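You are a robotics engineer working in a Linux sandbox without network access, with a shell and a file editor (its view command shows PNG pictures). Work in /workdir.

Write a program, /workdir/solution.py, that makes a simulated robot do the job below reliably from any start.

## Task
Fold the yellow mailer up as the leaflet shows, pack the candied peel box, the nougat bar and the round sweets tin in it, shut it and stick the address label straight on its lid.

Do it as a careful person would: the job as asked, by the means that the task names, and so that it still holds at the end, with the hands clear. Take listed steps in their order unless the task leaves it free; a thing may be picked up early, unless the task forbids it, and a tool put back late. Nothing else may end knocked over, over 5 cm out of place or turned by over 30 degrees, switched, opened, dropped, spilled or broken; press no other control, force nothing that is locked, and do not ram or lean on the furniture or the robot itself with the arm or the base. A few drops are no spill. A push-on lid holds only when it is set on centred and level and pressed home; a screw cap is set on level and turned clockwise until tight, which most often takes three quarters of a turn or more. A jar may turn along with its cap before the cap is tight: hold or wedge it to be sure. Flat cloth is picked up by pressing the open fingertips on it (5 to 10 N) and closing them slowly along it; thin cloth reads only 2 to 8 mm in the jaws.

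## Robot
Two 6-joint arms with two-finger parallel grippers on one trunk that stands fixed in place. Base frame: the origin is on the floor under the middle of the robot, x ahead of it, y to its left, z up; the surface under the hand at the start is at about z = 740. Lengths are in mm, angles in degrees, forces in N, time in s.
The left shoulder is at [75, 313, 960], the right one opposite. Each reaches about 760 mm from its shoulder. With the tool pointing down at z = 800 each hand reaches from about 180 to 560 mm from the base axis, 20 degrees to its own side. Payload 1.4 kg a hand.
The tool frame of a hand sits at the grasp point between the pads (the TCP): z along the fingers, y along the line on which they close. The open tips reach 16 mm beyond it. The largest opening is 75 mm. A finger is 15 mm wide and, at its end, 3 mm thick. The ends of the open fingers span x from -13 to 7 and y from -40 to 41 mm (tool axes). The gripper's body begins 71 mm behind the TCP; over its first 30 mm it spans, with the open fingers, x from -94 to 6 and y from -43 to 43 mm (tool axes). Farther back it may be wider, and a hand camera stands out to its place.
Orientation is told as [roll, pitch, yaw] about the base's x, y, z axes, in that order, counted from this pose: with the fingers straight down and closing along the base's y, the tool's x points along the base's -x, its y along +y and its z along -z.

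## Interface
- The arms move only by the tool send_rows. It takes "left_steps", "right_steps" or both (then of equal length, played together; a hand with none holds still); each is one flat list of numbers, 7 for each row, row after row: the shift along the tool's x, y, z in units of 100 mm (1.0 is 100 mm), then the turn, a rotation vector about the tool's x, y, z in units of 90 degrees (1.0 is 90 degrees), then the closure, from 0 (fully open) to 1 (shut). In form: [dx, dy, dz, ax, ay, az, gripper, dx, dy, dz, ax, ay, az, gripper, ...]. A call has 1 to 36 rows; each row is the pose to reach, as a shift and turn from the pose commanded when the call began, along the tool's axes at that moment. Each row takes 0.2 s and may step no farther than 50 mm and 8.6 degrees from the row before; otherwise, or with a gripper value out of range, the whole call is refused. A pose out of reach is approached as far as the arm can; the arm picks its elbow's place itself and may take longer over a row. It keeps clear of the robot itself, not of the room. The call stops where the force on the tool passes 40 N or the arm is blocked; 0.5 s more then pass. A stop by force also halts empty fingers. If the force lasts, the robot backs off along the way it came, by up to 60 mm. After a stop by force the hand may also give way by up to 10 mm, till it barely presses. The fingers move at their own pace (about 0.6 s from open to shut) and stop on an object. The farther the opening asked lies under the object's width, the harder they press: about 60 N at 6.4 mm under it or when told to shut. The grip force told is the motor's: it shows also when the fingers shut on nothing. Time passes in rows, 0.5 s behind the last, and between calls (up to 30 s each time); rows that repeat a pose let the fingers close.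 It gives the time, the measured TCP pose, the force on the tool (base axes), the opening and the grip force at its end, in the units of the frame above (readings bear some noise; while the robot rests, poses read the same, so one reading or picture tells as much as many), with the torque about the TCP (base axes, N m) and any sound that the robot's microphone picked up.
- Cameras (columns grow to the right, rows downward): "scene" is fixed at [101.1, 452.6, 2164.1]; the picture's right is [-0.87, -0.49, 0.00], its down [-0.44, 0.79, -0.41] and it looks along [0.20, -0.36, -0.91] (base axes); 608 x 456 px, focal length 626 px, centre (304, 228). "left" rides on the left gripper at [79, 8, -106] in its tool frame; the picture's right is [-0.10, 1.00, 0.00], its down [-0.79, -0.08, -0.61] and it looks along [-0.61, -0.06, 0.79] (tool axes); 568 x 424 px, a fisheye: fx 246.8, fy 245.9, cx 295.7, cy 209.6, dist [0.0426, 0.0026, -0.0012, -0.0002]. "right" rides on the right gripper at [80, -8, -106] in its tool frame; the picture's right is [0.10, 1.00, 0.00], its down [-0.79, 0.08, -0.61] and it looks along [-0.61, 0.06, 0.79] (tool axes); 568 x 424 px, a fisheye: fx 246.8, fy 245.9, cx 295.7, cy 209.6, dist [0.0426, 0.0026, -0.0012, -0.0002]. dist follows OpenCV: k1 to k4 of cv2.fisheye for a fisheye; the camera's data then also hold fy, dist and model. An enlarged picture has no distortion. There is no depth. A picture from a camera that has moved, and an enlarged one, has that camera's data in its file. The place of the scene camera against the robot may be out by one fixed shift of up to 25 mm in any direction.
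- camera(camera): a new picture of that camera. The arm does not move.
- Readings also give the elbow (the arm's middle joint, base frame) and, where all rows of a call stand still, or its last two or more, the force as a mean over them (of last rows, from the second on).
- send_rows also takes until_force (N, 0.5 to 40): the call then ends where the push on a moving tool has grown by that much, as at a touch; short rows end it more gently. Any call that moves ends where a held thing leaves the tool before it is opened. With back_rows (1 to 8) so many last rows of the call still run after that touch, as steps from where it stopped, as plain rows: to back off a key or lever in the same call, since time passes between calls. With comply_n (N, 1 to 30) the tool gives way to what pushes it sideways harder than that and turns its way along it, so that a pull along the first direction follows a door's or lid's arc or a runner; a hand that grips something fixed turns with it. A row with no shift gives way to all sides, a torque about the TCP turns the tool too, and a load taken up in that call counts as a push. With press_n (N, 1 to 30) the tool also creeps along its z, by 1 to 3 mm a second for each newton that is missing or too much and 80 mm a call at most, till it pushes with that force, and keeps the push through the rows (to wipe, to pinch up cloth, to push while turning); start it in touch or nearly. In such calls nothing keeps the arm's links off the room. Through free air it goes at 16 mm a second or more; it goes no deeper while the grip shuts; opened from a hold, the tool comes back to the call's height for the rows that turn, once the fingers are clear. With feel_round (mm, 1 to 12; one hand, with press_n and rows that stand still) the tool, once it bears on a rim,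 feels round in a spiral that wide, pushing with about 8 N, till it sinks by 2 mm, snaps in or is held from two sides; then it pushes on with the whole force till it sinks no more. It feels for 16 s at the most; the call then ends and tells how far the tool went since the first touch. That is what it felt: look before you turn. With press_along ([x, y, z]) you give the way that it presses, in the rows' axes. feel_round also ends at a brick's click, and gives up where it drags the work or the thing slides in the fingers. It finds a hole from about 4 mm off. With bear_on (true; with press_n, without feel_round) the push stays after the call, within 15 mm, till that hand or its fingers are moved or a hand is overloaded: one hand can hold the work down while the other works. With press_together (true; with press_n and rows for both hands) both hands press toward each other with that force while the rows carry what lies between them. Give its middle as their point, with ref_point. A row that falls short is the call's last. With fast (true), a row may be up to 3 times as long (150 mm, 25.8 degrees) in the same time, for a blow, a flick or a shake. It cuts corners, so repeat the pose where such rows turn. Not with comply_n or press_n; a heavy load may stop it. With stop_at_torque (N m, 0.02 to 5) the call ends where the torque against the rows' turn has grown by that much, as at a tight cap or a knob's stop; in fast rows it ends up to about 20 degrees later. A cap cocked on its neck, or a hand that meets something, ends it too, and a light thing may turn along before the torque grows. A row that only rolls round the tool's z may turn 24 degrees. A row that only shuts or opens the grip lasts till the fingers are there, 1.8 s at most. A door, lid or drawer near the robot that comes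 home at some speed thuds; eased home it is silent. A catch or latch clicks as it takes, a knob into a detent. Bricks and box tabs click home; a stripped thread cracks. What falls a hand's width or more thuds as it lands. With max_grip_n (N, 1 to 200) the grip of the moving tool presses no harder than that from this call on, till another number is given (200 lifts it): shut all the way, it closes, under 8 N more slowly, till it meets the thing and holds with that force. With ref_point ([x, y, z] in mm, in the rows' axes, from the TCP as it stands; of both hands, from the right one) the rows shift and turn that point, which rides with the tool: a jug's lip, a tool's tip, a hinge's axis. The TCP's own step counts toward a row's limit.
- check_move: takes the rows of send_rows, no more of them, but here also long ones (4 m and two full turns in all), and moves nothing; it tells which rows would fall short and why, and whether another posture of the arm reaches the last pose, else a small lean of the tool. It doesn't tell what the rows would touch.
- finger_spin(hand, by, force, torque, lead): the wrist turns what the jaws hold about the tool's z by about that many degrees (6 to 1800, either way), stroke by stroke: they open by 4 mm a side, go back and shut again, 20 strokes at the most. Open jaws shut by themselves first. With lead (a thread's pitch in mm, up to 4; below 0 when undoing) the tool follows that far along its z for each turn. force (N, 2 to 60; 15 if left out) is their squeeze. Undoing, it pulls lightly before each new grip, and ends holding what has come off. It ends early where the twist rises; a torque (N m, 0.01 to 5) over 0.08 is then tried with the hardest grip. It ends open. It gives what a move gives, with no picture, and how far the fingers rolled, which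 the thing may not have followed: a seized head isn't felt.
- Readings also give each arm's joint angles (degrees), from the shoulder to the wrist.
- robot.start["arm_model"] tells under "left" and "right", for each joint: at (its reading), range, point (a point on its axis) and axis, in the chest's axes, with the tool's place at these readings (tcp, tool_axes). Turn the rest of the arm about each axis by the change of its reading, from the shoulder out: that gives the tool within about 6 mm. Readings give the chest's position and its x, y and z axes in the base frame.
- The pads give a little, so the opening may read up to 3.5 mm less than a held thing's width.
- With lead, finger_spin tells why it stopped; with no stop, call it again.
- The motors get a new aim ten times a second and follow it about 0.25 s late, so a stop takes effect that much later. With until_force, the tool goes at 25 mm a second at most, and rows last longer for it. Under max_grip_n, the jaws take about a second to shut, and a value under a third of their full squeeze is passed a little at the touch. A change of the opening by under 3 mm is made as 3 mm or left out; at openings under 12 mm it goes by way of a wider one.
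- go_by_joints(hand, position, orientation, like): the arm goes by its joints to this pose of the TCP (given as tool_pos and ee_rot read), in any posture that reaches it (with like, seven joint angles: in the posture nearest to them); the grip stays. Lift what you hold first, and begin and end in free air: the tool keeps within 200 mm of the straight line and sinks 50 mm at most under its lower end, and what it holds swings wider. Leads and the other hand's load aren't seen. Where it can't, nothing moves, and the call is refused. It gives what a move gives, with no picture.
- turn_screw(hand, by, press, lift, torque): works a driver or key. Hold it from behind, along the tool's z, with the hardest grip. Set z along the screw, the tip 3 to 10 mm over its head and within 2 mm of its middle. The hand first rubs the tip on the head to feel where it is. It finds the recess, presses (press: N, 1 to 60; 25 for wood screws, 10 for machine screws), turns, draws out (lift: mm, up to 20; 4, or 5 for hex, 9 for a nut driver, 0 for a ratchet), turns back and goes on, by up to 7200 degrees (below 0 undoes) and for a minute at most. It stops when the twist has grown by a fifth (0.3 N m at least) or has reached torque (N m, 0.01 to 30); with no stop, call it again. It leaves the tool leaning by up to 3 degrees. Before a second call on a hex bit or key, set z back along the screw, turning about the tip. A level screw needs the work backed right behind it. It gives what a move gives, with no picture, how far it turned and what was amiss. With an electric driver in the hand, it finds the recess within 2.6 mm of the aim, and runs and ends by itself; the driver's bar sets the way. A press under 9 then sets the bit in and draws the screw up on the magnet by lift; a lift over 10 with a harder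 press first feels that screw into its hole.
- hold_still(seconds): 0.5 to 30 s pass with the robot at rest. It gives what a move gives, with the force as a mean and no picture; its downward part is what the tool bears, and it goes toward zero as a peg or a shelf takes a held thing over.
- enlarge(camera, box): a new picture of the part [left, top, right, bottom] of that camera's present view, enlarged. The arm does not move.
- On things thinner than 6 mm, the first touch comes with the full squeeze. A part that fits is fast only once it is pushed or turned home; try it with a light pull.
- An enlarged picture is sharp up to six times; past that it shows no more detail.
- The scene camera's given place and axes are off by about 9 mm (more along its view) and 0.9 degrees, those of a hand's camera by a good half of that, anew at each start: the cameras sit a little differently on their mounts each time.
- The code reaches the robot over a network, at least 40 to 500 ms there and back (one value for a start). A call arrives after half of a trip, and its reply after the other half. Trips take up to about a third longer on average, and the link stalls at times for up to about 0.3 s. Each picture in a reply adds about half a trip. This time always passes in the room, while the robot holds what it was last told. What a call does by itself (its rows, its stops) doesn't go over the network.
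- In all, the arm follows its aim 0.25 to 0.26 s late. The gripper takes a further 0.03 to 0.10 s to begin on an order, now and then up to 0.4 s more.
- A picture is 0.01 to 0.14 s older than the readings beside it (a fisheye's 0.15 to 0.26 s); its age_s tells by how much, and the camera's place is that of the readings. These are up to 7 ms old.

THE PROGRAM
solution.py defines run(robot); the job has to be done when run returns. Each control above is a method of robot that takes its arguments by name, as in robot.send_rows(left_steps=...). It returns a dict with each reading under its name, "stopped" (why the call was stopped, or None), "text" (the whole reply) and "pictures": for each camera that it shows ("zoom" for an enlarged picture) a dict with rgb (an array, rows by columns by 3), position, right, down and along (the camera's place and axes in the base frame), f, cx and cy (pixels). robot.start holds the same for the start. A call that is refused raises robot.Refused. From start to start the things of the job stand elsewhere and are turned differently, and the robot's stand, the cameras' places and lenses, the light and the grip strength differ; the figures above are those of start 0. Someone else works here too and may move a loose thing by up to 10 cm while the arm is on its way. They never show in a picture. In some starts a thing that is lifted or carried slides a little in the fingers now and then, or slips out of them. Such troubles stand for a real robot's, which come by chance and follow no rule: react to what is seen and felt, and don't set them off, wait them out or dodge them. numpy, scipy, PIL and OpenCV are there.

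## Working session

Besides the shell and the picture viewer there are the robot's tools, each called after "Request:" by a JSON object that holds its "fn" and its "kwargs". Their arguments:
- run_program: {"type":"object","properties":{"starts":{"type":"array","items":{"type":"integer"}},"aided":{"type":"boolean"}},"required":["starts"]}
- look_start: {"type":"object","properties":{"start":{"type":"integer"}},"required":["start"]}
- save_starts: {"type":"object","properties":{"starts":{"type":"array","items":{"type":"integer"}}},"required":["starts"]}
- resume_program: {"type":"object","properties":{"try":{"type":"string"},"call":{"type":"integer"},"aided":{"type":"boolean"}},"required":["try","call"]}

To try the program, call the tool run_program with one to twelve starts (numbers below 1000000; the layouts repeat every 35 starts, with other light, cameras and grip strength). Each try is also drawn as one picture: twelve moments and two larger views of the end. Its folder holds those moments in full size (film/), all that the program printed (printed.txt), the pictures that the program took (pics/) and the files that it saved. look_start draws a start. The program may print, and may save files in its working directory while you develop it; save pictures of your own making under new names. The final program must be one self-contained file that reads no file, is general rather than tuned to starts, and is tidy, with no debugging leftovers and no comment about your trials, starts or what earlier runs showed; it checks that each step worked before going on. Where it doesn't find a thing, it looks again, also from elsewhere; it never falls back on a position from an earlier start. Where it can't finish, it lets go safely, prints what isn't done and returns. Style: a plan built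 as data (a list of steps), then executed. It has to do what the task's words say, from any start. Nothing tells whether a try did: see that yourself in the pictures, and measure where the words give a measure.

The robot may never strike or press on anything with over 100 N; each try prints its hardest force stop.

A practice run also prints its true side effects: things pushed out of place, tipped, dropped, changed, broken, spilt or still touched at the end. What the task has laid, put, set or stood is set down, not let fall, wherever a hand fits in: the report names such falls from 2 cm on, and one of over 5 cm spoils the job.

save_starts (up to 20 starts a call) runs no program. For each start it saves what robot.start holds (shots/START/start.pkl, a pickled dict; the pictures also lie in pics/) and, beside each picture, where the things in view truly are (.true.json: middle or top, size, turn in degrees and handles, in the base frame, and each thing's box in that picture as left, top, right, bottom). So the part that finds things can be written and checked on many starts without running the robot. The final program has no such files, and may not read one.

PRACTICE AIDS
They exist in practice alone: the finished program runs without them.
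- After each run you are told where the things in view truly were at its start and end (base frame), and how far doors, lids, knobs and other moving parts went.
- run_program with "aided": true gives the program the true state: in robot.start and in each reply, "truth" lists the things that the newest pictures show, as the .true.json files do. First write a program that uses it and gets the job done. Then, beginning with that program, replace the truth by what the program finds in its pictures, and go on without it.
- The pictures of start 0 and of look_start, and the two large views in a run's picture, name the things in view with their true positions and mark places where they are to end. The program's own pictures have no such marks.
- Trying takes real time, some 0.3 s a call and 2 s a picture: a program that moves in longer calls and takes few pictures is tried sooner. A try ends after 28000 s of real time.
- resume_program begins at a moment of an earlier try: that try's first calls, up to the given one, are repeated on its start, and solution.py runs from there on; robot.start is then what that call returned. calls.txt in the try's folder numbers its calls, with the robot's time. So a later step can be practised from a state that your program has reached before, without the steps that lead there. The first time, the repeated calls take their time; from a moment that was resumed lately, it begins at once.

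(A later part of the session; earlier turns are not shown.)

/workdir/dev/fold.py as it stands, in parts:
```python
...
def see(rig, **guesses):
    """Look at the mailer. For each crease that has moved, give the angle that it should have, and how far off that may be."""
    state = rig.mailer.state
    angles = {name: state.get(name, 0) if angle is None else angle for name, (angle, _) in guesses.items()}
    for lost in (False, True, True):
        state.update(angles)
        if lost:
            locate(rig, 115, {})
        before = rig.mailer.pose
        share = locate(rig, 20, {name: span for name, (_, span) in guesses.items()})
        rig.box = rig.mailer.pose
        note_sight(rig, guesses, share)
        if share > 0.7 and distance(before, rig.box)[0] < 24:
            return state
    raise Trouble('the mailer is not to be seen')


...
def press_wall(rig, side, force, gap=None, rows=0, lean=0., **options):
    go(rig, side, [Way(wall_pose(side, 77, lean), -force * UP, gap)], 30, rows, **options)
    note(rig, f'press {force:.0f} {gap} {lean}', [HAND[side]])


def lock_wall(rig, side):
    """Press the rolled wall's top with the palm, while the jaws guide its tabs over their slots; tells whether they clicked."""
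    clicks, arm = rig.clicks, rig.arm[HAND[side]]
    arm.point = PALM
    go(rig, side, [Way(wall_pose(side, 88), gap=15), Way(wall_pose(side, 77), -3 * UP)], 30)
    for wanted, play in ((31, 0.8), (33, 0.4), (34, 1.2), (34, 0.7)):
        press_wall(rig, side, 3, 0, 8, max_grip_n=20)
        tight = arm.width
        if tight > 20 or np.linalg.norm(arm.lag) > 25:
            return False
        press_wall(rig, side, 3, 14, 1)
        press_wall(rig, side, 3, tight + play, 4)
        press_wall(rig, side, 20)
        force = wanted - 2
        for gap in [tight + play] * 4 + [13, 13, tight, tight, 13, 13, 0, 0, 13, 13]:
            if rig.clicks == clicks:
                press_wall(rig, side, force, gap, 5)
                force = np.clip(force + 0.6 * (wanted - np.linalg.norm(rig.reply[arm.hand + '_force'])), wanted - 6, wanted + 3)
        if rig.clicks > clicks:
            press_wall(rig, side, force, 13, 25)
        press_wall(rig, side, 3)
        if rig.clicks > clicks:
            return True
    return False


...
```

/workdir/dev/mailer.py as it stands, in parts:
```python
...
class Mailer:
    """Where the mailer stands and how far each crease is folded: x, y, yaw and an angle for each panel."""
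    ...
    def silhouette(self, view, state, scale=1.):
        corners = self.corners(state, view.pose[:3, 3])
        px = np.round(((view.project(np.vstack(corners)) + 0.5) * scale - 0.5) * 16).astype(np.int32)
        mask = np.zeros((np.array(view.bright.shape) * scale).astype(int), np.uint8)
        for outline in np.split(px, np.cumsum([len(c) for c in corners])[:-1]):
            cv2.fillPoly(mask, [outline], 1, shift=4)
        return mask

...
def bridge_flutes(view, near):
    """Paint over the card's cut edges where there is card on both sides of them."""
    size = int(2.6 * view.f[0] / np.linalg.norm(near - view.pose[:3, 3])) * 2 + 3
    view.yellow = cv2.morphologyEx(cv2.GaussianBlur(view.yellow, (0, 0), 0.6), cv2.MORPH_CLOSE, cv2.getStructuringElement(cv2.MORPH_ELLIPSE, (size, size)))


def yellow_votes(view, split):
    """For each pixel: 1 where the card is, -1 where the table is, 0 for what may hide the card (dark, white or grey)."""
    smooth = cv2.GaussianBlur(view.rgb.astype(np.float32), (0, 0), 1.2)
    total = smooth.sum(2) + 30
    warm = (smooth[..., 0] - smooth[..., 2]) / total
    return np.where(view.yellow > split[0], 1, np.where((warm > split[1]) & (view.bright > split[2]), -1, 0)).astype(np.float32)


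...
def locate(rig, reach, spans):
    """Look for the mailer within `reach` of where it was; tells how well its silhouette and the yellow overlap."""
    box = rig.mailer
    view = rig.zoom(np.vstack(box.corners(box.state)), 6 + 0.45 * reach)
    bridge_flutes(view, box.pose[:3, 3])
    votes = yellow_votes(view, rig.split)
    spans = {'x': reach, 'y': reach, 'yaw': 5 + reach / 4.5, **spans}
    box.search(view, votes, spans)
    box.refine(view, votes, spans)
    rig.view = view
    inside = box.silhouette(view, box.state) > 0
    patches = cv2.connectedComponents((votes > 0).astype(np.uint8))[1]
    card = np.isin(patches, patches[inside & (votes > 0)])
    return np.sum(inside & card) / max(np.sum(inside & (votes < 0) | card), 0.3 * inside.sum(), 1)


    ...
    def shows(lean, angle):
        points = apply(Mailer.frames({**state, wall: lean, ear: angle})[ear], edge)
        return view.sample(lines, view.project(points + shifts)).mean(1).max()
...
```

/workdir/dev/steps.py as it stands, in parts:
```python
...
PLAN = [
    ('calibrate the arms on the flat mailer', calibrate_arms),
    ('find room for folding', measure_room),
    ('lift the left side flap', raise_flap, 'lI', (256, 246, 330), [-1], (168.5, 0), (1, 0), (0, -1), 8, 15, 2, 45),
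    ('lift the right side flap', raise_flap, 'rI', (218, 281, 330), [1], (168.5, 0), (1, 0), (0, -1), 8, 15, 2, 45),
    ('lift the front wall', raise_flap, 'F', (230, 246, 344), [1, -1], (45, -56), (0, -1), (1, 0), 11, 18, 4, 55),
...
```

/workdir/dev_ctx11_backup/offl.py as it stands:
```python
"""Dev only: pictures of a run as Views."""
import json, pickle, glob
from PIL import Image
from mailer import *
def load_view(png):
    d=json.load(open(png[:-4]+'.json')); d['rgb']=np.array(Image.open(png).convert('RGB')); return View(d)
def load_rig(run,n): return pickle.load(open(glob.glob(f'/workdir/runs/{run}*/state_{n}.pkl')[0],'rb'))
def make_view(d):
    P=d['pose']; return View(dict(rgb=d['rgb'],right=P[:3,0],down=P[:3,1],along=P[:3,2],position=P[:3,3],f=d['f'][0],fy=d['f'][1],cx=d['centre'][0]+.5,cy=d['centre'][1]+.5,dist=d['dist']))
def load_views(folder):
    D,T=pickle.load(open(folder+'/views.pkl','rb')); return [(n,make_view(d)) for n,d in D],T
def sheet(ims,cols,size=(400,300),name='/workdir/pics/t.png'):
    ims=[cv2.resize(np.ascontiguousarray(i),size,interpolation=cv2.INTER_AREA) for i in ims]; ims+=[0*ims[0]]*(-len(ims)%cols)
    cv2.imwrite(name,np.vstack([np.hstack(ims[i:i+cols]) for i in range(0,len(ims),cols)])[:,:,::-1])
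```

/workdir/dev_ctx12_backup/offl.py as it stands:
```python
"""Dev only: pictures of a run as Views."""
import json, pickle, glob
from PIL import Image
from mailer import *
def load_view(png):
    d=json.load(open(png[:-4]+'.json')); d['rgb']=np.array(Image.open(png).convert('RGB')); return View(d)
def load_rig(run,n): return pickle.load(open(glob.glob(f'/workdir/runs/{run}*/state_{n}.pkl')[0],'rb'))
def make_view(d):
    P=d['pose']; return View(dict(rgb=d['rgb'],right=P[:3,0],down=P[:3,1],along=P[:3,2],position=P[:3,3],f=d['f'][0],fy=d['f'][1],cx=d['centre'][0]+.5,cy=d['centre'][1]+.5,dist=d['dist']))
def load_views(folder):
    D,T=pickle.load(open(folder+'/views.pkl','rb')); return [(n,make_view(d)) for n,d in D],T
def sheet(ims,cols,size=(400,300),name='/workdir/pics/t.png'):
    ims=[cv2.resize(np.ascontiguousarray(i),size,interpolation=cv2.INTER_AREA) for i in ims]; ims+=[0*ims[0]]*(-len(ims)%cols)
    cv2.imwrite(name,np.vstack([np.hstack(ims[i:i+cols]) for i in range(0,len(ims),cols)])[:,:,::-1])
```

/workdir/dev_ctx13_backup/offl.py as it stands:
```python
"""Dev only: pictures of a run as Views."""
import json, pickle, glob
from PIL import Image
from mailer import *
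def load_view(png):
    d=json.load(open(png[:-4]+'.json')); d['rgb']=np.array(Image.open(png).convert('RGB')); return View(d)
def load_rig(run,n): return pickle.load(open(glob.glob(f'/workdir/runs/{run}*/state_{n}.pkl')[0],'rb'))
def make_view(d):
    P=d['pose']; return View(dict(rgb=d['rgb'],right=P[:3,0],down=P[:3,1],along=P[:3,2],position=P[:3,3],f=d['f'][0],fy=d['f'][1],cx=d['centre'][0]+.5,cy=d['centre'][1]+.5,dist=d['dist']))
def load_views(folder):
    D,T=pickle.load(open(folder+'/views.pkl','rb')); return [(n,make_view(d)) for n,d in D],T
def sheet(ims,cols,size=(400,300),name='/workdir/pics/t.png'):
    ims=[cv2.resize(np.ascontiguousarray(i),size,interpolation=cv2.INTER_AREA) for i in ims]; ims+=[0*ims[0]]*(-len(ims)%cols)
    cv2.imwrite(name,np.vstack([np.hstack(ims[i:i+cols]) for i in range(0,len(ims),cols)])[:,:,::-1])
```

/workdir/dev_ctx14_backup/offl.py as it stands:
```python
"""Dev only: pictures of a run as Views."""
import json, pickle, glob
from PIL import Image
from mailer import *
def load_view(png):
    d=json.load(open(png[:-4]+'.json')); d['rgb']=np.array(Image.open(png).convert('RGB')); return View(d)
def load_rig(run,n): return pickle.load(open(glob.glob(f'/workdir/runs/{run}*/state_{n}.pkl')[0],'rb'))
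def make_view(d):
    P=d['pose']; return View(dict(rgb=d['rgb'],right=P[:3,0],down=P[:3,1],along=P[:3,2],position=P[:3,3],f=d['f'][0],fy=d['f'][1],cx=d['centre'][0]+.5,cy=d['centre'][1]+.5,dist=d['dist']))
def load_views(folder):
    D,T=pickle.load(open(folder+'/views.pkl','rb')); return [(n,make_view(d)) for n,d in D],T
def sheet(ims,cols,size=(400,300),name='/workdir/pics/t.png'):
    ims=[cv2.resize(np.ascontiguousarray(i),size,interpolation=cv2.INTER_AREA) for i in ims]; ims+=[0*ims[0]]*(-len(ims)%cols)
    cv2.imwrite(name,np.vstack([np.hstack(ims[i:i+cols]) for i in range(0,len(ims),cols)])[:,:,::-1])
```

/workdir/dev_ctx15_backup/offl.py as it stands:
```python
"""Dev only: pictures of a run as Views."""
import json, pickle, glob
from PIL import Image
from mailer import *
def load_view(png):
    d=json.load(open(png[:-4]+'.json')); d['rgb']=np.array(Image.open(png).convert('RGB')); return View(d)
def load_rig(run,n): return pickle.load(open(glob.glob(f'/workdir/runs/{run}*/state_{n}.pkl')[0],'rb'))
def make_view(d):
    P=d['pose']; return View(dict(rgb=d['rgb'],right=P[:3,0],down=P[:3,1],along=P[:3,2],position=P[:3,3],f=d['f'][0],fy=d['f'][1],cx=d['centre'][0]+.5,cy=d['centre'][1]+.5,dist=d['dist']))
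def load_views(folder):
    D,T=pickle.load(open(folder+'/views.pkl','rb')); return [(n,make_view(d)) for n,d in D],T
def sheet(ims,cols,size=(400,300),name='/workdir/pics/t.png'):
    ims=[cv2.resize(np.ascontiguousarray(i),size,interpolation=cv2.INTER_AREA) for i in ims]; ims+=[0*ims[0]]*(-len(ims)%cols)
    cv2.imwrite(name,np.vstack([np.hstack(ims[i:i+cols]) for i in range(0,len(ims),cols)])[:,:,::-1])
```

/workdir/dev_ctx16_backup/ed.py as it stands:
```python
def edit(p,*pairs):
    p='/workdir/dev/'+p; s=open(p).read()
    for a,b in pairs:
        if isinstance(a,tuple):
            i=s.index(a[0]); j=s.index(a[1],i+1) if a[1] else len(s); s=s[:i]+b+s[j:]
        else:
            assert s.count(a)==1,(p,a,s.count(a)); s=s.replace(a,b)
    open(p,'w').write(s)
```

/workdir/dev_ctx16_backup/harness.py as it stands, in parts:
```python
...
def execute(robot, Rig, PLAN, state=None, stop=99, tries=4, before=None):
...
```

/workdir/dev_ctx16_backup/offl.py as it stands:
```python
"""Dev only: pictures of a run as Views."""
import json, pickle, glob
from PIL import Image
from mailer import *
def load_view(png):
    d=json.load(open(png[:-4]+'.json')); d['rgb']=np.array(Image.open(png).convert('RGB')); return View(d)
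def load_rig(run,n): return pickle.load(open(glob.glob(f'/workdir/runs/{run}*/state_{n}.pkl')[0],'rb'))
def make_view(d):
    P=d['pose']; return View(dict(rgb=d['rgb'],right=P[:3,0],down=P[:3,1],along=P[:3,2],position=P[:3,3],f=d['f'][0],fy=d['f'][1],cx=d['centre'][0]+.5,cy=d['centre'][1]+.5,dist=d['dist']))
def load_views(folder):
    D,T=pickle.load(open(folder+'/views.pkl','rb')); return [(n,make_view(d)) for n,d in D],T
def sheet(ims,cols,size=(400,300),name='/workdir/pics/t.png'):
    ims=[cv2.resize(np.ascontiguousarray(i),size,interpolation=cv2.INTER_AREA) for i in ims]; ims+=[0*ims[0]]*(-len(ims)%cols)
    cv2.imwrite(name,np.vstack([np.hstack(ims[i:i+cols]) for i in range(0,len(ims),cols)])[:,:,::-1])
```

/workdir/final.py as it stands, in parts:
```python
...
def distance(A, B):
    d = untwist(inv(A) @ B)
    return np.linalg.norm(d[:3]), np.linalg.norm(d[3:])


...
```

```bash
cd /workdir && python3 - <<'E'
import sys; sys.path.insert(0,'dev')
from ed import edit
edit('fold.py',("""        press_wall(rig, side, 3, 0, 8, max_grip_n=20)
        tight = arm.width
        if tight > 20 or""","""        press_wall(rig, side, 3, 0, 8, max_grip_n=20)
        if arm.width > 13 or np.linalg.norm(arm.lag) > 18:      # the tabs have jammed on the base: pinch them from lower down
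            press_wall(rig, side, 14, arm.width + 10, 3)
            press_wall(rig, side, 1, 0, 10, max_grip_n=35)
            press_wall(rig, side, 3, 0, 3, max_grip_n=20)
        tight = arm.width
        if tight > 24 or"""))
E
cat > solution.py <<'E'
import sys; sys.path.insert(0,'/workdir/dev')
from steps import *
from harness import execute
def run(robot):
    execute(robot,Rig,PLAN,state=('092_start219',284),stop=18)
E
sed -n '/^== 17/,$p' runs/092_start135/log.txt | cut -c1-170 | grep -v "^    \|bend" | head -40; cat dev/goods.py
```

```text
== 17 set the lid upright call 391 t=799.4 box=383,21,-90,t0 lO=90 lT=86 lfe=90
394 THING find scene ts tin 0.93 340,250,766,-64 | 327,259,749-766,y-61,t0
398 THING hover ts tin 0.85 340,251,760,-65 | 327,259,749-766,y-61,t0
401 THING hover ts tin 0.59 341,251,762,-63 | 327,259,749-766,y-61,t0
402 down l:(0,4,9) e(-0,4,7) L(28,-1) w74.1 f17 | B=89 F=89 box=383,21,-90,t0 lI=93 lO=90 lT=86 lbe=90 lfe=90 327,259,749-766,y-61,t0
404 shut l:(-0,1,7) e(-0,1,0) L(28,-0) w52.4 f2 | B=89 F=89 box=383,21,-90,t0 lI=93 lO=90 lT=86 lbe=90 lfe=90 324,258,749-766,y-61,t0
407 SEE 0.77 x=392 y=14 yaw=-91 | F=89 box=383,21,-90,t0 lI=93 lO=90 lT=86 lbe=90 lfe=90
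411 over l:(36,-7,97) e(2,1,1) L(-8,-29) w52.4 f3 | B=89 F=89 box=383,21,-90,t0 lT=86 rI=90 rO=90 rT=90 rbe=90 rfe=90 372,-18,824-851,y17,t8
413 set l:(29,-6,14) e(-5,-1,3) L(-7,-28) w52.4 f4 | B=89 F=89 box=383,21,-90,t0 lI=93 lO=90 lfe=90 rI=90 rO=90 rT=90 rbe=90 rfe=90 371,-9,742-766,y18,t6
415 open l:(33,-4,16) e(-1,1,2) L(-8,-28) w60.3 f3 | B=89 F=89 box=383,21,-90,t0 lI=93 lO=90 lfe=90 rI=90 rO=90 rT=90 rbe=90 rfe=90 374,-12,743-760,y18,t0
422 SEE 0.93 x=392 y=14 yaw=-91 | box=383,21,-90,t0 lO=90 lT=86 lfe=90
425 THING packed ts tin 0.81 382,-17,763,17 | 374,-12,743-760,y18,t0
== 18 pack the round sweets tin call 425 t=855.5 box=383,21,-90,t0 lI=93 lO=90 lT=86 lfe=90
428 THING find scene el box 0.92 410,288,766,-66 | 397,297,749-766,y-65,t0
432 THING hover el box 0.90 412,290,760,-66 | 397,297,749-766,y-65,t0
435 THING hover el box 0.67 366,261,759,-68 | 353,271,749-766,y-66,t0
FAILED pack
439 THING find scene el box 0.92 366,263,766,-67 | 353,271,749-766,y-66,t0
443 THING hover el box 0.89 368,264,760,-67 | 353,271,749-766,y-66,t0
448 THING hover el box 0.82 370,262,760,-67 | 353,271,749-766,y-66,t0
449 down l:(14,4,9) e(2,4,7) L(28,-1) w71.5 f20 | B=89 F=89 box=383,21,-90,t0 lI=93 lO=90 lT=86 lbe=90 lfe=90 353,271,749-766,y-66,t0
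451 shut l:(11,-2,7) e(-1,-2,1) L(28,0) w49.3 f2 | B=89 F=89 box=383,21,-90,t0 lI=93 lO=90 lT=86 lbe=90 lfe=90 354,271,749-766,y-66,t0
454 SEE 0.53 x=392 y=15 yaw=-91 | F=89 box=383,21,-90,t0 lI=93 lO=90 lT=86 lbe=90 lfe=90
456 SEE 0.54 x=392 y=15 yaw=-91 | F=89 box=383,21,-90,t0 lI=93 lO=90 lT=86 lbe=90 lfe=90
458 SEE 0.54 x=392 y=16 yaw=-91 | F=89 box=383,21,-90,t0 lI=93 lO=90 lT=86 lbe=90 lfe=90
FAILED Traceback (most recent call last):
  File "/workdir/dev/steps.py", line 243, in carry_out
  File "/workdir/dev/goods.py", line 151, in pack
  File "/workdir/dev/goods.py", line 117, in put_in
  File "/workdir/dev/fold.py", line 22, in see
ctl.Trouble: the mailer is not to be seen

   !464 send_rows stopped in row 22 (left hand): the force on the tool changed by as much as was asked; the commanded pose now lies on the row's line, as far along as the
470 SEE 0.93 x=392 y=14 yaw=-91 | box=383,21,-90,t0 lO=90 lT=86 lfe=90
473 THING find scene el box 0.90 377,224,766,-1 | 365,233,749-766,y0,t0
478 THING hover el box 0.91 383,230,761,-1 | 365,233,749-766,y0,t0
484 THING hover el box 0.88 386,228,760,-1 | 365,233,749-766,y0,t0
485 down l:(20,-1,8) e(8,-1,6) L(26,1) w71.5 f25 | B=89 F=89 box=383,21,-90,t0 lI=93 lO=90 lT=86 lbe=90 lfe=90 365,233,749-766,y0,t0
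487 shut l:(10,2,7) e(-2,2,1) L(28,-0) w49.3 f0 | B=89 F=89 box=383,21,-90,t0 lI=93 lO=90 lT=86 lbe=90 lfe=90 365,231,749-766,y0,t0
490 SEE 0.53 x=392 y=15 yaw=-91 | B=89 F=89 box=383,21,-90,t0 lI=93 lO=90 lT=86 lbe=90 lfe=90
from lid import *
from things import *

LIKE, SURE = 0.58, 0.83        # the likeness from which on a thing counts as seen, and as needing no further look


def around(middle, half, z):
    return [(middle[0] + a * half, middle[1] + b * half, z) for a in (-1, 1) for b in (-1, 1)]


def looks(rig, thing):
    return [thing, *fallen(thing)] if thing.name in rig.missed else [thing]


def look_closely(rig, thing, pose):
    half = max(np.abs(thing.patches[0][1]).max(), 75) + 15
    view = rig.zoom(around(pose[:2, 3], half, pose[2, 3]))
    return max((fit_thing(view, look, pose) for look in looks(rig, thing)), key=lambda fit: fit[1])


def find(rig, thing, side):
    """The pose of a thing's top on this side of the table. Where it isn't seen well, the arm there moves out of the way, and at last looks itself."""
    hand, middle, sights = HAND[side], (430, -350 * side), {}
    for camera, *how in [('scene', 35), ('scene', -65), (hand, -30, 70, 15), (hand, 10, 70, 15), (hand, 35)]:
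        rig.move(250, 3, **{hand: rig.route(hand, swung(hand, *how))})
        view = rig.zoom(around(middle, 260, TABLE), 0) if camera == 'scene' else rig.look(hand)
        pose, likeness = recognise(view, looks(rig, thing), middle, 350)
        if camera == 'scene' and hiding(hand, swung(hand, *how), view.pose[:3, 3], pose[None, :3, 3]):
            continue
        if camera == 'scene' and likeness > LIKE - 0.15:
            pose, likeness = look_closely(rig, thing, pose)
        note_thing(rig, f'find {camera}', thing, pose, likeness)
        sights[likeness] = pose
        if likeness > SURE:
            break
    if max(sights) < LIKE:
        raise Trouble(f'the {thing.name} is not to be seen')
    return sights[max(sights)]


# How a thing is packed: its width in the jaws, the turns at which they fit on it, how far from its middle they take it, and where
# its foot goes in the mailer.
Good = namedtuple('Good', 'thing width turns ahead place')
SWEETS_TIN = Good(TIN, 53, range(0, 360, 15), 0, flat_pose(35, -5, -90, CARD + 3) @ rigid(rot([1, 0, 0], 8)))
PEEL_BOX = Good(PEEL, 50, (0, 180), 12, flat_pose(-28, 10, -90, CARD) @ rigid(rot([1, 0, 0], -2)))
NOUGAT_BAR = Good(NOUGAT, 34, (0, 180), 0, flat_pose(3, -6, 180, CARD + 17) @ rigid(rot([1, 0, 0], -5)))


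def holding_pose(good, z=0.):
    """The hand on a thing that is `z` above where it stands; it leans so that its fingers go into the mailer."""
    return hand_pose([good.ahead, 0, 6.5 + z], [1, 0, 0], 28)


def carrying_poses(good):
    """Where the hand passes on its way into the open mailer: clear of the lid's wing, over the side wall, and over the thing's place."""
    T = good.place @ holding_pose(good)
    tip = apply(T, TIP)
    return [moved(T, *(at - tip)) for at in ((-215, -20, 115), (tip[0], -17, 112), (tip[0], -8, 96))]


def in_mailer(rig, pose):
    return bool(np.all(np.abs(apply(inv(rig.mailer.pose), pose[:3, 3])[:2]) < [66, 42]))


def holds(rig, good):
    return abs(rig.arm['left'].width - good.width + 1) < 5


def hover_look(rig, thing, pose, least):
    """Where the left hand's camera sees a thing that is near this pose; None if it isn't there."""
    rig.wait(0.5)
    view, yaw = rig.look('left'), int(untwist(pose)[5])
    pose, likeness = recognise(view, looks(rig, thing), pose[:2, 3], 90, range(yaw - 12, yaw + 13, 6), 6)
    note_thing(rig, 'hover', thing, pose, likeness)
    return pose if likeness > least else None


def pick_up(rig, good, pose):
    """Look at a thing from above, feel for what it stands on, and lift it; tells whether the jaws have it."""
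    arm, thing, gap = rig.arm['left'], good.thing, min(good.width + 22, OPEN)
    foot = lambda turn: pose @ flat_pose(0, 0, turn, -thing.depth)

    def spare(turn):
        poses = [foot(turn) @ holding_pose(good, z) for z in (0, 100)]
        free = min(min(arm.margin(T), clearance(T, gap, rig.mailer.pose, (-140, -56, 0), (140, 60, 245))) for T in poses)
        return min(free, 22) - 4 * foot(turn)[0, 0]
    turn = max(good.turns, key=spare)
    rig.box, arm.point = foot(turn), TIP
    fly(rig, -1, holding_pose(good, 60), gap, 40, 3)
    pose = hover_look(rig, thing, pose, LIKE - 0.08)
    if pose is not None:
        rig.box = foot(turn)
        rig.reach(70, 1.5, left=[rig.box @ holding_pose(good, z) for z in (40, 24)])
        again = hover_look(rig, thing, pose, LIKE)
        pose = pose if again is None or np.linalg.norm((again - pose)[:2, 3]) < 22 else None
    if pose is not None:
        go(rig, -1, [Way(holding_pose(good, -4), -3 * UP)], 30, 3)
        note(rig, 'down', ['left'])
        rig.box = raised(rig.box, apply(inv(rig.box), arm.tip)[2] - 3)
        go(rig, -1, [holding_pose(good)], 30, 2)
        go(rig, -1, [Way(holding_pose(good), gap=0)], 30, 6, max_grip_n=5)
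        note(rig, 'shut', ['left'])
        if not holds(rig, good):
            go(rig, -1, [Way(holding_pose(good), gap=OPEN)], 30, 3)
    go(rig, -1, [holding_pose(good, 30), holding_pose(good, 100)], 80)
    return arm.gap == 0 and holds(rig, good)


def put_in(rig, good):
    """Carry a thing over the mailer's wall, set it down inside and let go; tells whether it was felt to get there."""
    arm, arrived = rig.arm['left'], False
    at = lambda z: raised(good.place @ holding_pose(good), z)
    beside, *over = carrying_poses(good)
    rig.box = rig.mailer.pose
    rig.move(160, left=rig.route('left', rig.box @ beside))
    if holds(rig, good):
        see(rig)
        rig.reach(110, 1.5, left=[rig.box @ T for T in over])
        note(rig, 'over', ['left'])
        if holds(rig, good):
            go(rig, -1, [at(14)], 55, 1)
            go(rig, -1, [Way(at(-1), -2 * UP)], 25, 3)
            note(rig, 'set', ['left'])
            sunk = np.clip((inv(rig.box) @ arm.pose - at(0))[2, 3], -4, 20)
            go(rig, -1, [at(sunk)], 25)
            arrived = holds(rig, good) and sunk < 15
            go(rig, -1, [Way(at(sunk), gap=good.width + 7)], 25, 4)
            note(rig, 'open', ['left'])
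            go(rig, -1, [at(30 + sunk)], 35)
        go(rig, -1, [*over[::-1], beside], 110)
    go(rig, -1, [Way(beside, gap=OPEN)])
    return arrived


def is_packed(rig, good, arrived):
    """Whether a thing is seen in the mailer; where the walls or other things hide it, what the hand felt decides."""
    park(rig, -1)
    see(rig)
    top = good.place[2, 3] + good.thing.depth
    inside = [lying_on(look, CARD_COLOUR)._replace(top=top) for look in looks(rig, good.thing)]
    pose, likeness = recognise(rig.zoom(around(rig.box[:2, 3], 100, TABLE + 20)), inside, rig.box[:2, 3], 100)
    note_thing(rig, 'packed', good.thing, pose, likeness)
    return in_mailer(rig, pose) if likeness > LIKE - 0.15 * arrived else arrived


def pack(rig, good):
    pose = find(rig, good.thing, -1)
    if in_mailer(rig, pose):
        return True
    lifted = pick_up(rig, good, pose)
    arrived = lifted and put_in(rig, good)
    if not arrived:
        rig.missed.add(good.thing.name)
    return lifted and is_packed(rig, good, arrived)
```

Request:
{"fn": "resume_program", "kwargs": {"try": "092_start219", "call": 284, "aided": true}}

```text
start 219: the program ran to its end; ended at 682 s after 29 calls; force stops 0; side effects: none; picture: runs/094_start219/film.png
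truly, at the start (base frame, mm): yellow mailer middle [435.0, 34.0, 741.0], turned -84.0 degrees; candied peel box middle [438.0, 418.0, 757.0], turned -110.0 degrees; yellow mailer inside top [439.0, 34.0, 743.0], turned -84.0 degrees; nougat bar middle [515.0, 396.0, 757.0], turned -103.0 degrees; round sweets tin middle [361.0, 440.0, 757.0], turned -106.0 degrees; address label middle [381.0, -294.0, 815.0], turned -79.0 degrees; label feeder middle [423.0, -286.0, 777.0], turned -79.0 degrees; yellow mailer left inner wall middle [412.0, 237.0, 741.0], turned to 0.0 degrees (shut 90.0, open 0.0); yellow mailer left front ear middle [334.0, 132.0, 741.0], turned to -0.0 degrees (shut 90.0, open 0.0); yellow mailer left wall top middle [416.0, 198.0, 741.0], turned to 0.0 degrees (shut 90.0, open 0.0); yellow mailer left outer wall middle [421.0, 158.0, 741.0], turned to -0.0 degrees (shut 90.0, open 0.0); order board middle [438.0, 418.0, 744.0], turned -106.0 degrees; yellow mailer right inner wall middle [458.0, -169.0, 741.0], turned to 0.0 degrees (shut 90.0, open 0.0); yellow mailer left back ear middle [511.0, 152.0, 741.0], turned to 0.0 degrees (shut 90.0, open 0.0); yellow mailer right wall top middle [453.0, -130.0, 741.0], turned to 0.0 degrees (shut 90.0, open 0.0); yellow mailer front wall middle [345.0, 24.0, 741.0], turned to 0.0 degrees (shut 90.0, open 0.0)
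truly, at the end (base frame, mm): yellow mailer middle [399.0, 5.0, 741.0], turned -92.0 degrees; candied peel box middle [438.0, 418.0, 757.0], turned -110.0 degrees; yellow mailer inside top [403.0, 5.0, 743.0], turned -92.0 degrees; nougat bar middle [515.0, 396.0, 757.0], turned -103.0 degrees; round sweets tin middle [361.0, 440.0, 757.0], turned -106.0 degrees; address label middle [381.0, -294.0, 815.0], turned -79.0 degrees; order board middle [438.0, 418.0, 744.0], turned -106.0 degrees; label feeder middle [423.0, -286.0, 777.0], turned -79.0 degrees; yellow mailer left lid wing middle [458.0, 107.0, 866.0], turned to 1.3 degrees (shut 90.0, open 0.0); yellow mailer left wall top middle [401.0, 90.0, 815.0], turned to 88.0 degrees (shut 90.0, open 0.0); yellow mailer left front ear middle [371.0, 91.0, 777.0], turned to 89.5 degrees (shut 90.0, open 0.0); yellow mailer left outer wall middle [401.0, 93.0, 778.0], turned to 89.6 degrees (shut 90.0, open 0.0)
truly, parts that move: yellow mailer left inner wall turns from 90 (shut) to 0 (open) degrees: 0 at the start, 0 to 124.6 on the way, 91.4 at the end; yellow mailer left front ear turns from 90 (shut) to 0 (open) degrees: -0 at the start, -6.1 to 163.7 on the way, 89.5 at the end; yellow mailer left wall top turns from 90 (shut) to 0 (open) degrees: 0 at the start, -0.6 to 89.6 on the way, 88 at the end; yellow mailer left outer wall turns from 90 (shut) to 0 (open) degrees: -0 at the start, -0 to 90.4 on the way, 89.6 at the end; yellow mailer right inner wall turns from 90 (shut) to 0 (open) degrees: 0 at the start, 0 to 107 on the way, 90.1 at the end; yellow mailer left back ear turns from 90 (shut) to 0 (open) degrees: 0 at the start, -6.5 to 148 on the way, 89.5 at the end; yellow mailer right wall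 top turns from 90 (shut) to 0 (open) degrees: 0 at the start, -0.7 to 98.3 on the way, 89.4 at the end; yellow mailer front wall turns from 90 (shut) to 0 (open) degrees: 0 at the start, 0 to 139.1 on the way, 89.1 at the end
all done
```

```bash
cd /workdir && grep -h "roll r\|press.* r:\|click" runs/094_start219/log.txt | sed 's/|.* rI/| rI/' | cut -c1-110; cat > /tmp/a.py <<'E'
import sys; sys.path.insert(0,'dev')
from offl import *
d,state,spans,split,truth=pickle.load(open('runs/092_start135/see_0454.pkl','rb'))
print(split)
v=make_view(d)
bridge_flutes(v,np.array([380,0,740]))
votes=yellow_votes(v,split)
g=lambda a:np.repeat(np.clip(a,0,255).astype(np.uint8)[...,None],3,2)
m=Mailer(np.eye(4)); s=m.silhouette(v,state)
im=g(votes*120+128); cv2.drawContours(im,cv2.findContours(s,0,1)[0],-1,(255,0,0),2)
sheet([v.rgb,im],2,(450,400))
E
python3 /tmp/a.py; cat runs/09[12]*/log.txt | grep SEE | awk '$3<0.82{print $3}' | sort | uniq -c | tr '\n' ' '
```

```text
287 roll r:(136,-10,85) e(-4,1,3) L(49,-30) w60.0 f3 | rI=30 rO=63 rT=7.3 rfe=86 
288 roll r:(84,-15,85) e(-3,1,6) L(49,-31) w74.9 f3 | rI=31 rO=90 rT=7.6 rbe=94 rfe=90 
289 roll r:(61,-14,64) e(-6,2,5) L(32,-30) w64.8 f4 | rI=48 rO=90 rT=45 rbe=94 rfe=90 
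290 roll r:(64,-11,49) e(-6,1,4) L(17,-30) w52.8 f4 | rI=51 rO=89 rT=75 rbe=94 rfe=89 
291 roll r:(73,-6,35) e(-8,-2,6) L(2,-29) w22.4 f4 | rI=64 rO=89 rT=98 rbe=89 rfe=89 
293 press 3 0 0.0 r:(77,-46,100) e(-7,-5,23) L(2,-27) w19.6 f17 | rI=77 rO=89 rT=89 rbe=89 rfe=89 
294 press 14 29.6 0.0 r:(72,-41,78) e(-12,0,1) L(3,-28) w29.6 f16 | rI=74 rO=89 rT=91 rbe=89 rfe=89 
295 press 1 0 0.0 r:(80,-40,78) e(-4,1,1) L(1,-27) w8.7 f2 | rI=107 rO=90 rT=73 rbe=90 rfe=90 
296 press 3 0 0.0 r:(80,-40,78) e(-4,1,1) L(1,-27) w8.7 f4 | rI=107 rO=90 rT=73 rbe=90 rfe=90 
297 press 3 14 0.0 r:(82,-41,77) e(-2,0,0) L(1,-27) w13.9 f4 | rI=104 rO=90 rT=76 rbe=90 rfe=90 
298 press 3 9.5 0.0 r:(81,-41,78) e(-3,0,1) L(1,-27) w9.7 f2 | rI=104 rO=90 rT=76 rbe=90 rfe=90 
   !299 send_rows None ['heard: click, click']
299 press 20 None 0.0 r:(79,-40,79) e(-5,1,2) L(2,-27) w9.7 f22 | rI=97 rO=90 rT=83 rbe=90 rfe=90 
300 press 29 13 0.0 r:(78,-40,76) e(-6,1,-1) L(2,-27) w12.2 f29 | rI=90 rO=90 rT=89 rbe=90 rfe=90 
301 press 3 None 0.0 r:(79,-40,76) e(-5,1,-1) L(1,-27) w12.5 f3 | rI=90 rO=90 rT=89 rbe=90 rfe=90 
(np.float32(0.48346204), np.float64(0.11425061425061425), np.float64(57.05))
      1 0.24       1 0.30       1 0.47       2 0.52       3 0.53       7 0.54       3 0.62       1 0.63       1 0.64       2 0.65       1 0.77 
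```

View /workdir/pics/t.png

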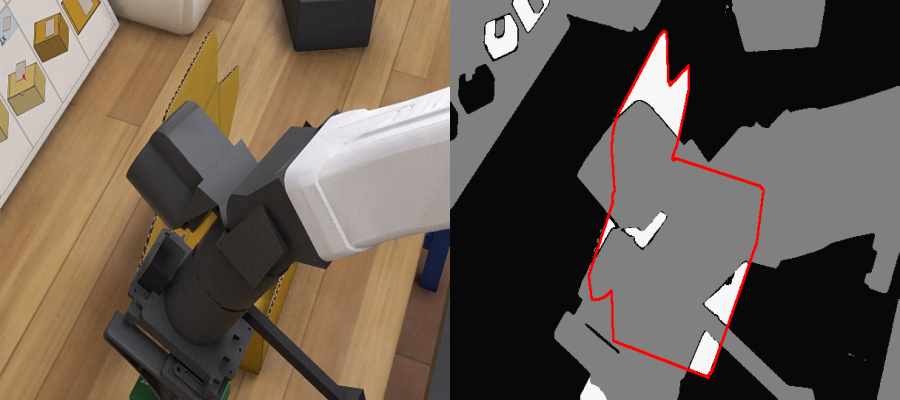

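```bash
cd /workdir && grep -n "locate(" dev/*.py | grep -v harness; python3 - <<'E'
import sys; sys.path.insert(0,'dev')
from ed import edit
edit('mailer.py',('''tells how well its silhouette and the yellow overlap."""''','''tells how well its silhouette and the yellow overlap, and how much of it shows."""'''),
("""    return np.sum(inside & card) / max(np.sum(inside & (votes < 0) | card), 0.3 * inside.sum(), 1)
""","""    return np.sum(inside & card) / np.maximum([np.sum(inside & (votes < 0) | card), inside.sum()], 1)
"""))
edit('fold.py',("""        share = locate(rig, 20,""","""        share, shown = locate(rig, 20,"""),
("""        if share > 0.7 and distance(before, rig.box)[0] < 24:
""","""        shift = distance(before, rig.box)[0]
        if share > 0.7 and (shift < 24 if shown > 0.2 else shift < 7 and not lost):
"""))
E
cat dev/label.py; seq 0 3 | xargs -P 8 -n 1 python3 dev/dryall.py 2 40 2>&1 | tail -5
```

```text
dev/dryall.py:16:    def locate(rig,*s): return 1
dev/fold.py:15:            locate(rig, 115, {})
dev/fold.py:17:        share = locate(rig, 20, {name: span for name, (_, span) in guesses.items()})
dev/mailer.py:168:def locate(rig, reach, spans):
from goods import *

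FEEDER = np.array([(-60, -16, -75), (60, 102, -1)])       # its corners, from the label
LABEL_PLACE = flat_pose(20, 2.7, 0, 75.7)                 # on the shut mailer

# How the jaws lie on the label, and their pitch for taking it and for laying it.
Grip = namedtuple('Grip', 'side turn camera taking laying')


def label_way(grip, pitch, v, z, gap=0):
    """The jaws astride the label's near end, with the tip of the lower finger's pad at this place."""
    R = rot([1, 0, 0], -pitch) @ rot([0, 0, 1], grip.turn)
    return Way(tool_pose([0, v, z] + R @ [0, 0, gap / 2], R @ [0, 1, 0], R @ [grip.camera, 0, 0]), gap=gap)


def taking_ways(grip, pitch):
    """Look, get the lower pad under the overhanging end, bend the end up till it lies on the pad, shut, lift."""
    c, s = polar(pitch, 1)
    wide = max(30, (10 * s + 7) / c)
    at = lambda bent, off: (-20 - polar(bent, 20)[0] + 10 * c + off * s, polar(bent, 20)[1] - 10 * s + off * c)
    under = at(0, -6)
    return [label_way(grip, pitch, *place) for place in [
        (-56, 14, wide), (-48, under[1], wide), (*under, wide), (*at(0, 1), wide), (*at(pitch / 3, 1), wide),
        (*at(pitch * 2 / 3, 1), wide * 2 / 3), (*at(pitch, 0), 14), at(pitch, 0), (-20, 35), (-20, 90)]]


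def laying_ways(grip, pitch):
    """Hover, touch the far end down and sink, leaving the label a little slack; then open and draw the fingers out."""
    free = 73 - grip.taking / 8       # steep jaws take the label deeper
    reach, rise = polar(pitch, free)
    sinking = [(40 - free + short * (free - reach) + slack, height * rise)
               for height, short, slack in ((1, 1, -1), (0.85, 0.69, -1), (0.69, 0.47, 0), (0.42, 0.28, 1.5))]
    v, z = sinking[-1]
    return [label_way(grip, pitch, *at) for at in [(39 - reach, rise + 16), *sinking, (v, z - 2, 14), (v - 20, z, 14), (v - 26, z + 14, 14)]]


def choose_grip(rig, label, yaws):
    """The flattest and straightest way for a hand both to take the label and to lay it, and by which of `yaws` to turn the mailer for that."""
    def flattest(grip, ways, pitches, frame, block):
        def cost(pitch):
            poses = [(frame @ way.pose, way.gap) for way in ways(grip, pitch)]
            spare = min(min(rig.arm[HAND[grip.side]].margin(T) - 11, clearance(T, gap, frame, *block) - 4) for T, gap in poses[:2] + poses[-3:])
            return max(pitch, 36 + pitch / 4) + 8 * max(-spare, 0)
        return min((cost(pitch), pitch) for pitch in pitches)
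    choices = []
    for grip in (Grip(side, turn, camera, 0, 0) for side, camera in ((1, 1), (1, -1), (-1, -1)) for turn in range(-60, 61, 15)):
        taking = flattest(grip, taking_ways, range(24, 73, 6), label, FEEDER)
        for yaw in yaws if taking[0] < 250 else ():
            place = rig.mailer.pose @ flat_pose(0, yaw * 0.7, yaw, 0) @ LABEL_PLACE
            laying = flattest(grip, laying_ways, range(30, 67, 6), place, ((-110, -58, -76), (70, 54, 0)))
            choices.append((taking[0] + laying[0] + grip.turn ** 2 / 100 + 15 * bool(yaw) + yaw / 10,
                            grip._replace(taking=taking[1], laying=laying[1]), yaw))
    if not choices:
        raise Trouble('no hand reaches the label')
    return min(choices)[1:]


def turn_mailer(rig, target):
    at = lambda side, off, z: aim([side * (92 + 1.5 * off), 0, 35 + 0.7 * z], side, 35, -10 - 10 * side)
    slide(rig, [between(rig.box, target, t) for t in (0.5, 1)], at, lambda side: np.array([-side * 4., 0, 0]))


def take_label(rig, grip, label):
    """Tells whether the label was where it had been seen."""
    arm, ways = rig.arm[HAND[grip.side]], taking_ways(grip, grip.taking)
    rig.box, arm.point = label, TIP
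    higher = max(65 - (ways[0].pose @ arm.told_mount)[2, 3], 0)      # the camera has to look down on the label
    fly(rig, grip.side, raised(ways[0].pose, higher), ways[0].gap, max(60 - higher, 10), 2)
    rig.wait(0.5)
    view = rig.look(arm.hand)
    white = whiteness(view, label[:3, 3])
    rig.box, share = max((fit_outline(view, white, label @ rigid(p=[u, v, 0]), LABEL.patches[1][1], [8, 8, 5, 0, 0, 3], (12, 6, 3, 2))
                          for u in (0, -18, 18) for v in (0, -14, 14)), key=lambda fit: fit[1])
    note_thing(rig, f'hand {untwist(inv(label) @ rig.box)}', LABEL, rig.box, share)
    if share < 0.45:
        leave(rig, grip.side, 60, 0)
        park(rig, grip.side)
        return False
    rig.reach(40, 1, **{arm.hand: [rig.box @ way.pose for way in ways[:2]]})
    go(rig, grip.side, ways[2:3], 20, 2); note(rig, 'under', [arm.hand])
    go(rig, grip.side, ways[3:7], 20, 2); note(rig, 'bent', [arm.hand])
    go(rig, grip.side, ways[7:8], 20, 6, max_grip_n=20); note(rig, 'shut', [arm.hand])
    go(rig, grip.side, ways[8:], 35); note(rig, 'lifted', [arm.hand])
    return True


def label_in_hand(rig, grip):
    """How the far end of the label that hangs over its place is shifted and turned from where it should be; None if it isn't there."""
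    end = rigid(p=[0, 37, 13])
    hanging = rig.box @ end @ rigid(rot([1, 0, 0], -grip.laying - 3)) @ rigid(p=[0, -40, 0])
    view = rig.zoom(around(hanging[:2, 3], 70, hanging[2, 3]))
    pose, share = fit_outline(view, whiteness(view, hanging[:3, 3]), hanging, LABEL.patches[1][1], [6, 6, 2, 4, 1.5, 8], (14, 7, 3, 2))
    seen = inv(rig.box) @ pose @ rigid(p=[0, 40, 0])
    off = flat_pose(*seen[:2, 3], np.degrees(np.arctan2(seen[1, 0], seen[0, 0])), end[2, 3]) @ inv(end)
    note_thing(rig, f'hanging {untwist(off)}', LABEL, pose, share)
    return off if share > 0.4 else None


def lay_label(rig, grip, feeder):
    """Tells whether there was a label to lay."""
    side, ways = grip.side, laying_ways(grip, grip.laying)
    at, beside = lambda z: presser_pose(-side, 0, 22, z), presser_pose(-side, -side * 110, 45, 50)
    rig.box = rig.mailer.pose @ LABEL_PLACE
    rig.arm[HAND[-side]].point = TIP
    fly(rig, side, ways[0].pose, 0, 28, 1)
    off = label_in_hand(rig, grip)
    if off is not None:
        ways = [way._replace(pose=inv(off) @ way.pose) for way in ways]
        rig.reach(40, 1, **{HAND[side]: rig.box @ ways[0].pose})
    elif look_closely(rig, LABEL, feeder)[1] > LIKE + 0.15:
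        leave(rig, side, 40, 0)
        park(rig, side)
        return False
    go(rig, side, ways[1:5], 25, 3); note(rig, 'laid', [HAND[side]])
    fly(rig, -side, at(14), 0, 4, 2, 25, [beside])
    go(rig, -side, [at(0), Way(at(0), -6 * UP)], 30, 3); note(rig, 'held')
    go(rig, side, ways[5:6], 25, 3)
    go(rig, side, ways[6:], 25, 2); note(rig, 'off', [HAND[side]])
    go(rig, -side, [at(0), at(15), beside], 80)
    park(rig, -side)
    go(rig, side, [raised(ways[0].pose, 15)], 80)
    park(rig, side)
    return True


def stick_label(rig):
    label = find(rig, LABEL, 1)
    park(rig, 1)
    see_lid(rig, 90, 3)
    grip, yaw = choose_grip(rig, label, (0, 15, 28))
    log('grip', grip, yaw)
    if yaw:
        turn_mailer(rig, rig.box @ flat_pose(0, yaw * 0.7, yaw, 0))
        see_lid(rig, 90, 3)
        grip, _ = choose_grip(rig, label, (0,))
    return take_label(rig, grip, label) and lay_label(rig, grip, label)


def label_on_lid(rig):
    if see_lid(rig, 90, 3) < 83:
        raise Trouble('the lid has come open')
    place, thing = rig.box @ LABEL_PLACE, lying_on(LABEL, CARD_COLOUR)
    view = rig.zoom(around(rig.box[:2, 3], 115, place[2, 3]))
    label, likeness = recognise(view, [thing], rig.box[:2, 3], 115)
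    note_thing(rig, f'stuck {untwist(inv(place) @ label)}', LABEL, label, likeness)
    if likeness < LIKE:
        raise Trouble('the label is not to be seen on the lid')
    return label


def press_label(rig):
    rig.box = label_on_lid(rig)
    at = lambda v, z: presser_pose(-1, 0, v, z)
    fly(rig, -1, at(30, 14), 0, 40, 2)
    for v in (30, 10, -10, -30):
        go(rig, -1, [at(v, 14)], 50, 1)
        go(rig, -1, [at(v, 0), Way(at(v, 0), -6 * UP)], 30, 4); note(rig, f'press {v}', ['left'])
        go(rig, -1, [at(v, 0), at(v, 14)], 50)
    leave(rig, -1, 50, 60)
    park(rig, -1)
    if abs(untwist(inv(label_on_lid(rig)) @ rig.box)[5]) > 10:
        raise Trouble('the label is not straight')
    return True
3 EXC TypeError('cannot unpack non-iterable int object') ['raise_flap:43', 'place_blank:34', 'see:17']
2 EXC TypeError('cannot unpack non-iterable int object') ['raise_flap:43', 'place_blank:34', 'see:17']
1 EXC TypeError('cannot unpack non-iterable int object') ['raise_flap:43', 'place_blank:34', 'see:17']
0 EXC TypeError('cannot unpack non-iterable int object') ['raise_flap:43', 'place_blank:34', 'see:17']
```

```bash
cd /workdir && sed -i 's/def locate(rig,\*s): return 1$/def locate(rig,*s): return 1,1/' dev/dryall.py; seq 0 3 | xargs -P 8 -n 1 python3 dev/dryall.py 2 40 2>&1 | tail -5; cp /tmp/sol_full.py solution.py; python3 dev/build.py; rm -rf dev_ctx17_backup; cp -r dev dev_ctx17_backup
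```

```text
3 577 1054s grip Grip(side=1, turn=15, camera=1, taking=48, laying=36) 0
1 567 1053s grip Grip(side=1, turn=-30, camera=1, taking=48, laying=36) 0 | [30] feeder=7@take_label:80 mr=8@travel:46
0 609 1069s [4] mr=7@peel:178 | grip Grip(side=1, turn=15, camera=-1, taking=30, laying=36) 28
2 559 1067s [4] mr=7@peel:178 | grip Grip(side=1, turn=15, camera=-1, taking=36, laying=36) 28
lines 2252 long 0 twice set()
unused []
unknown set()
```

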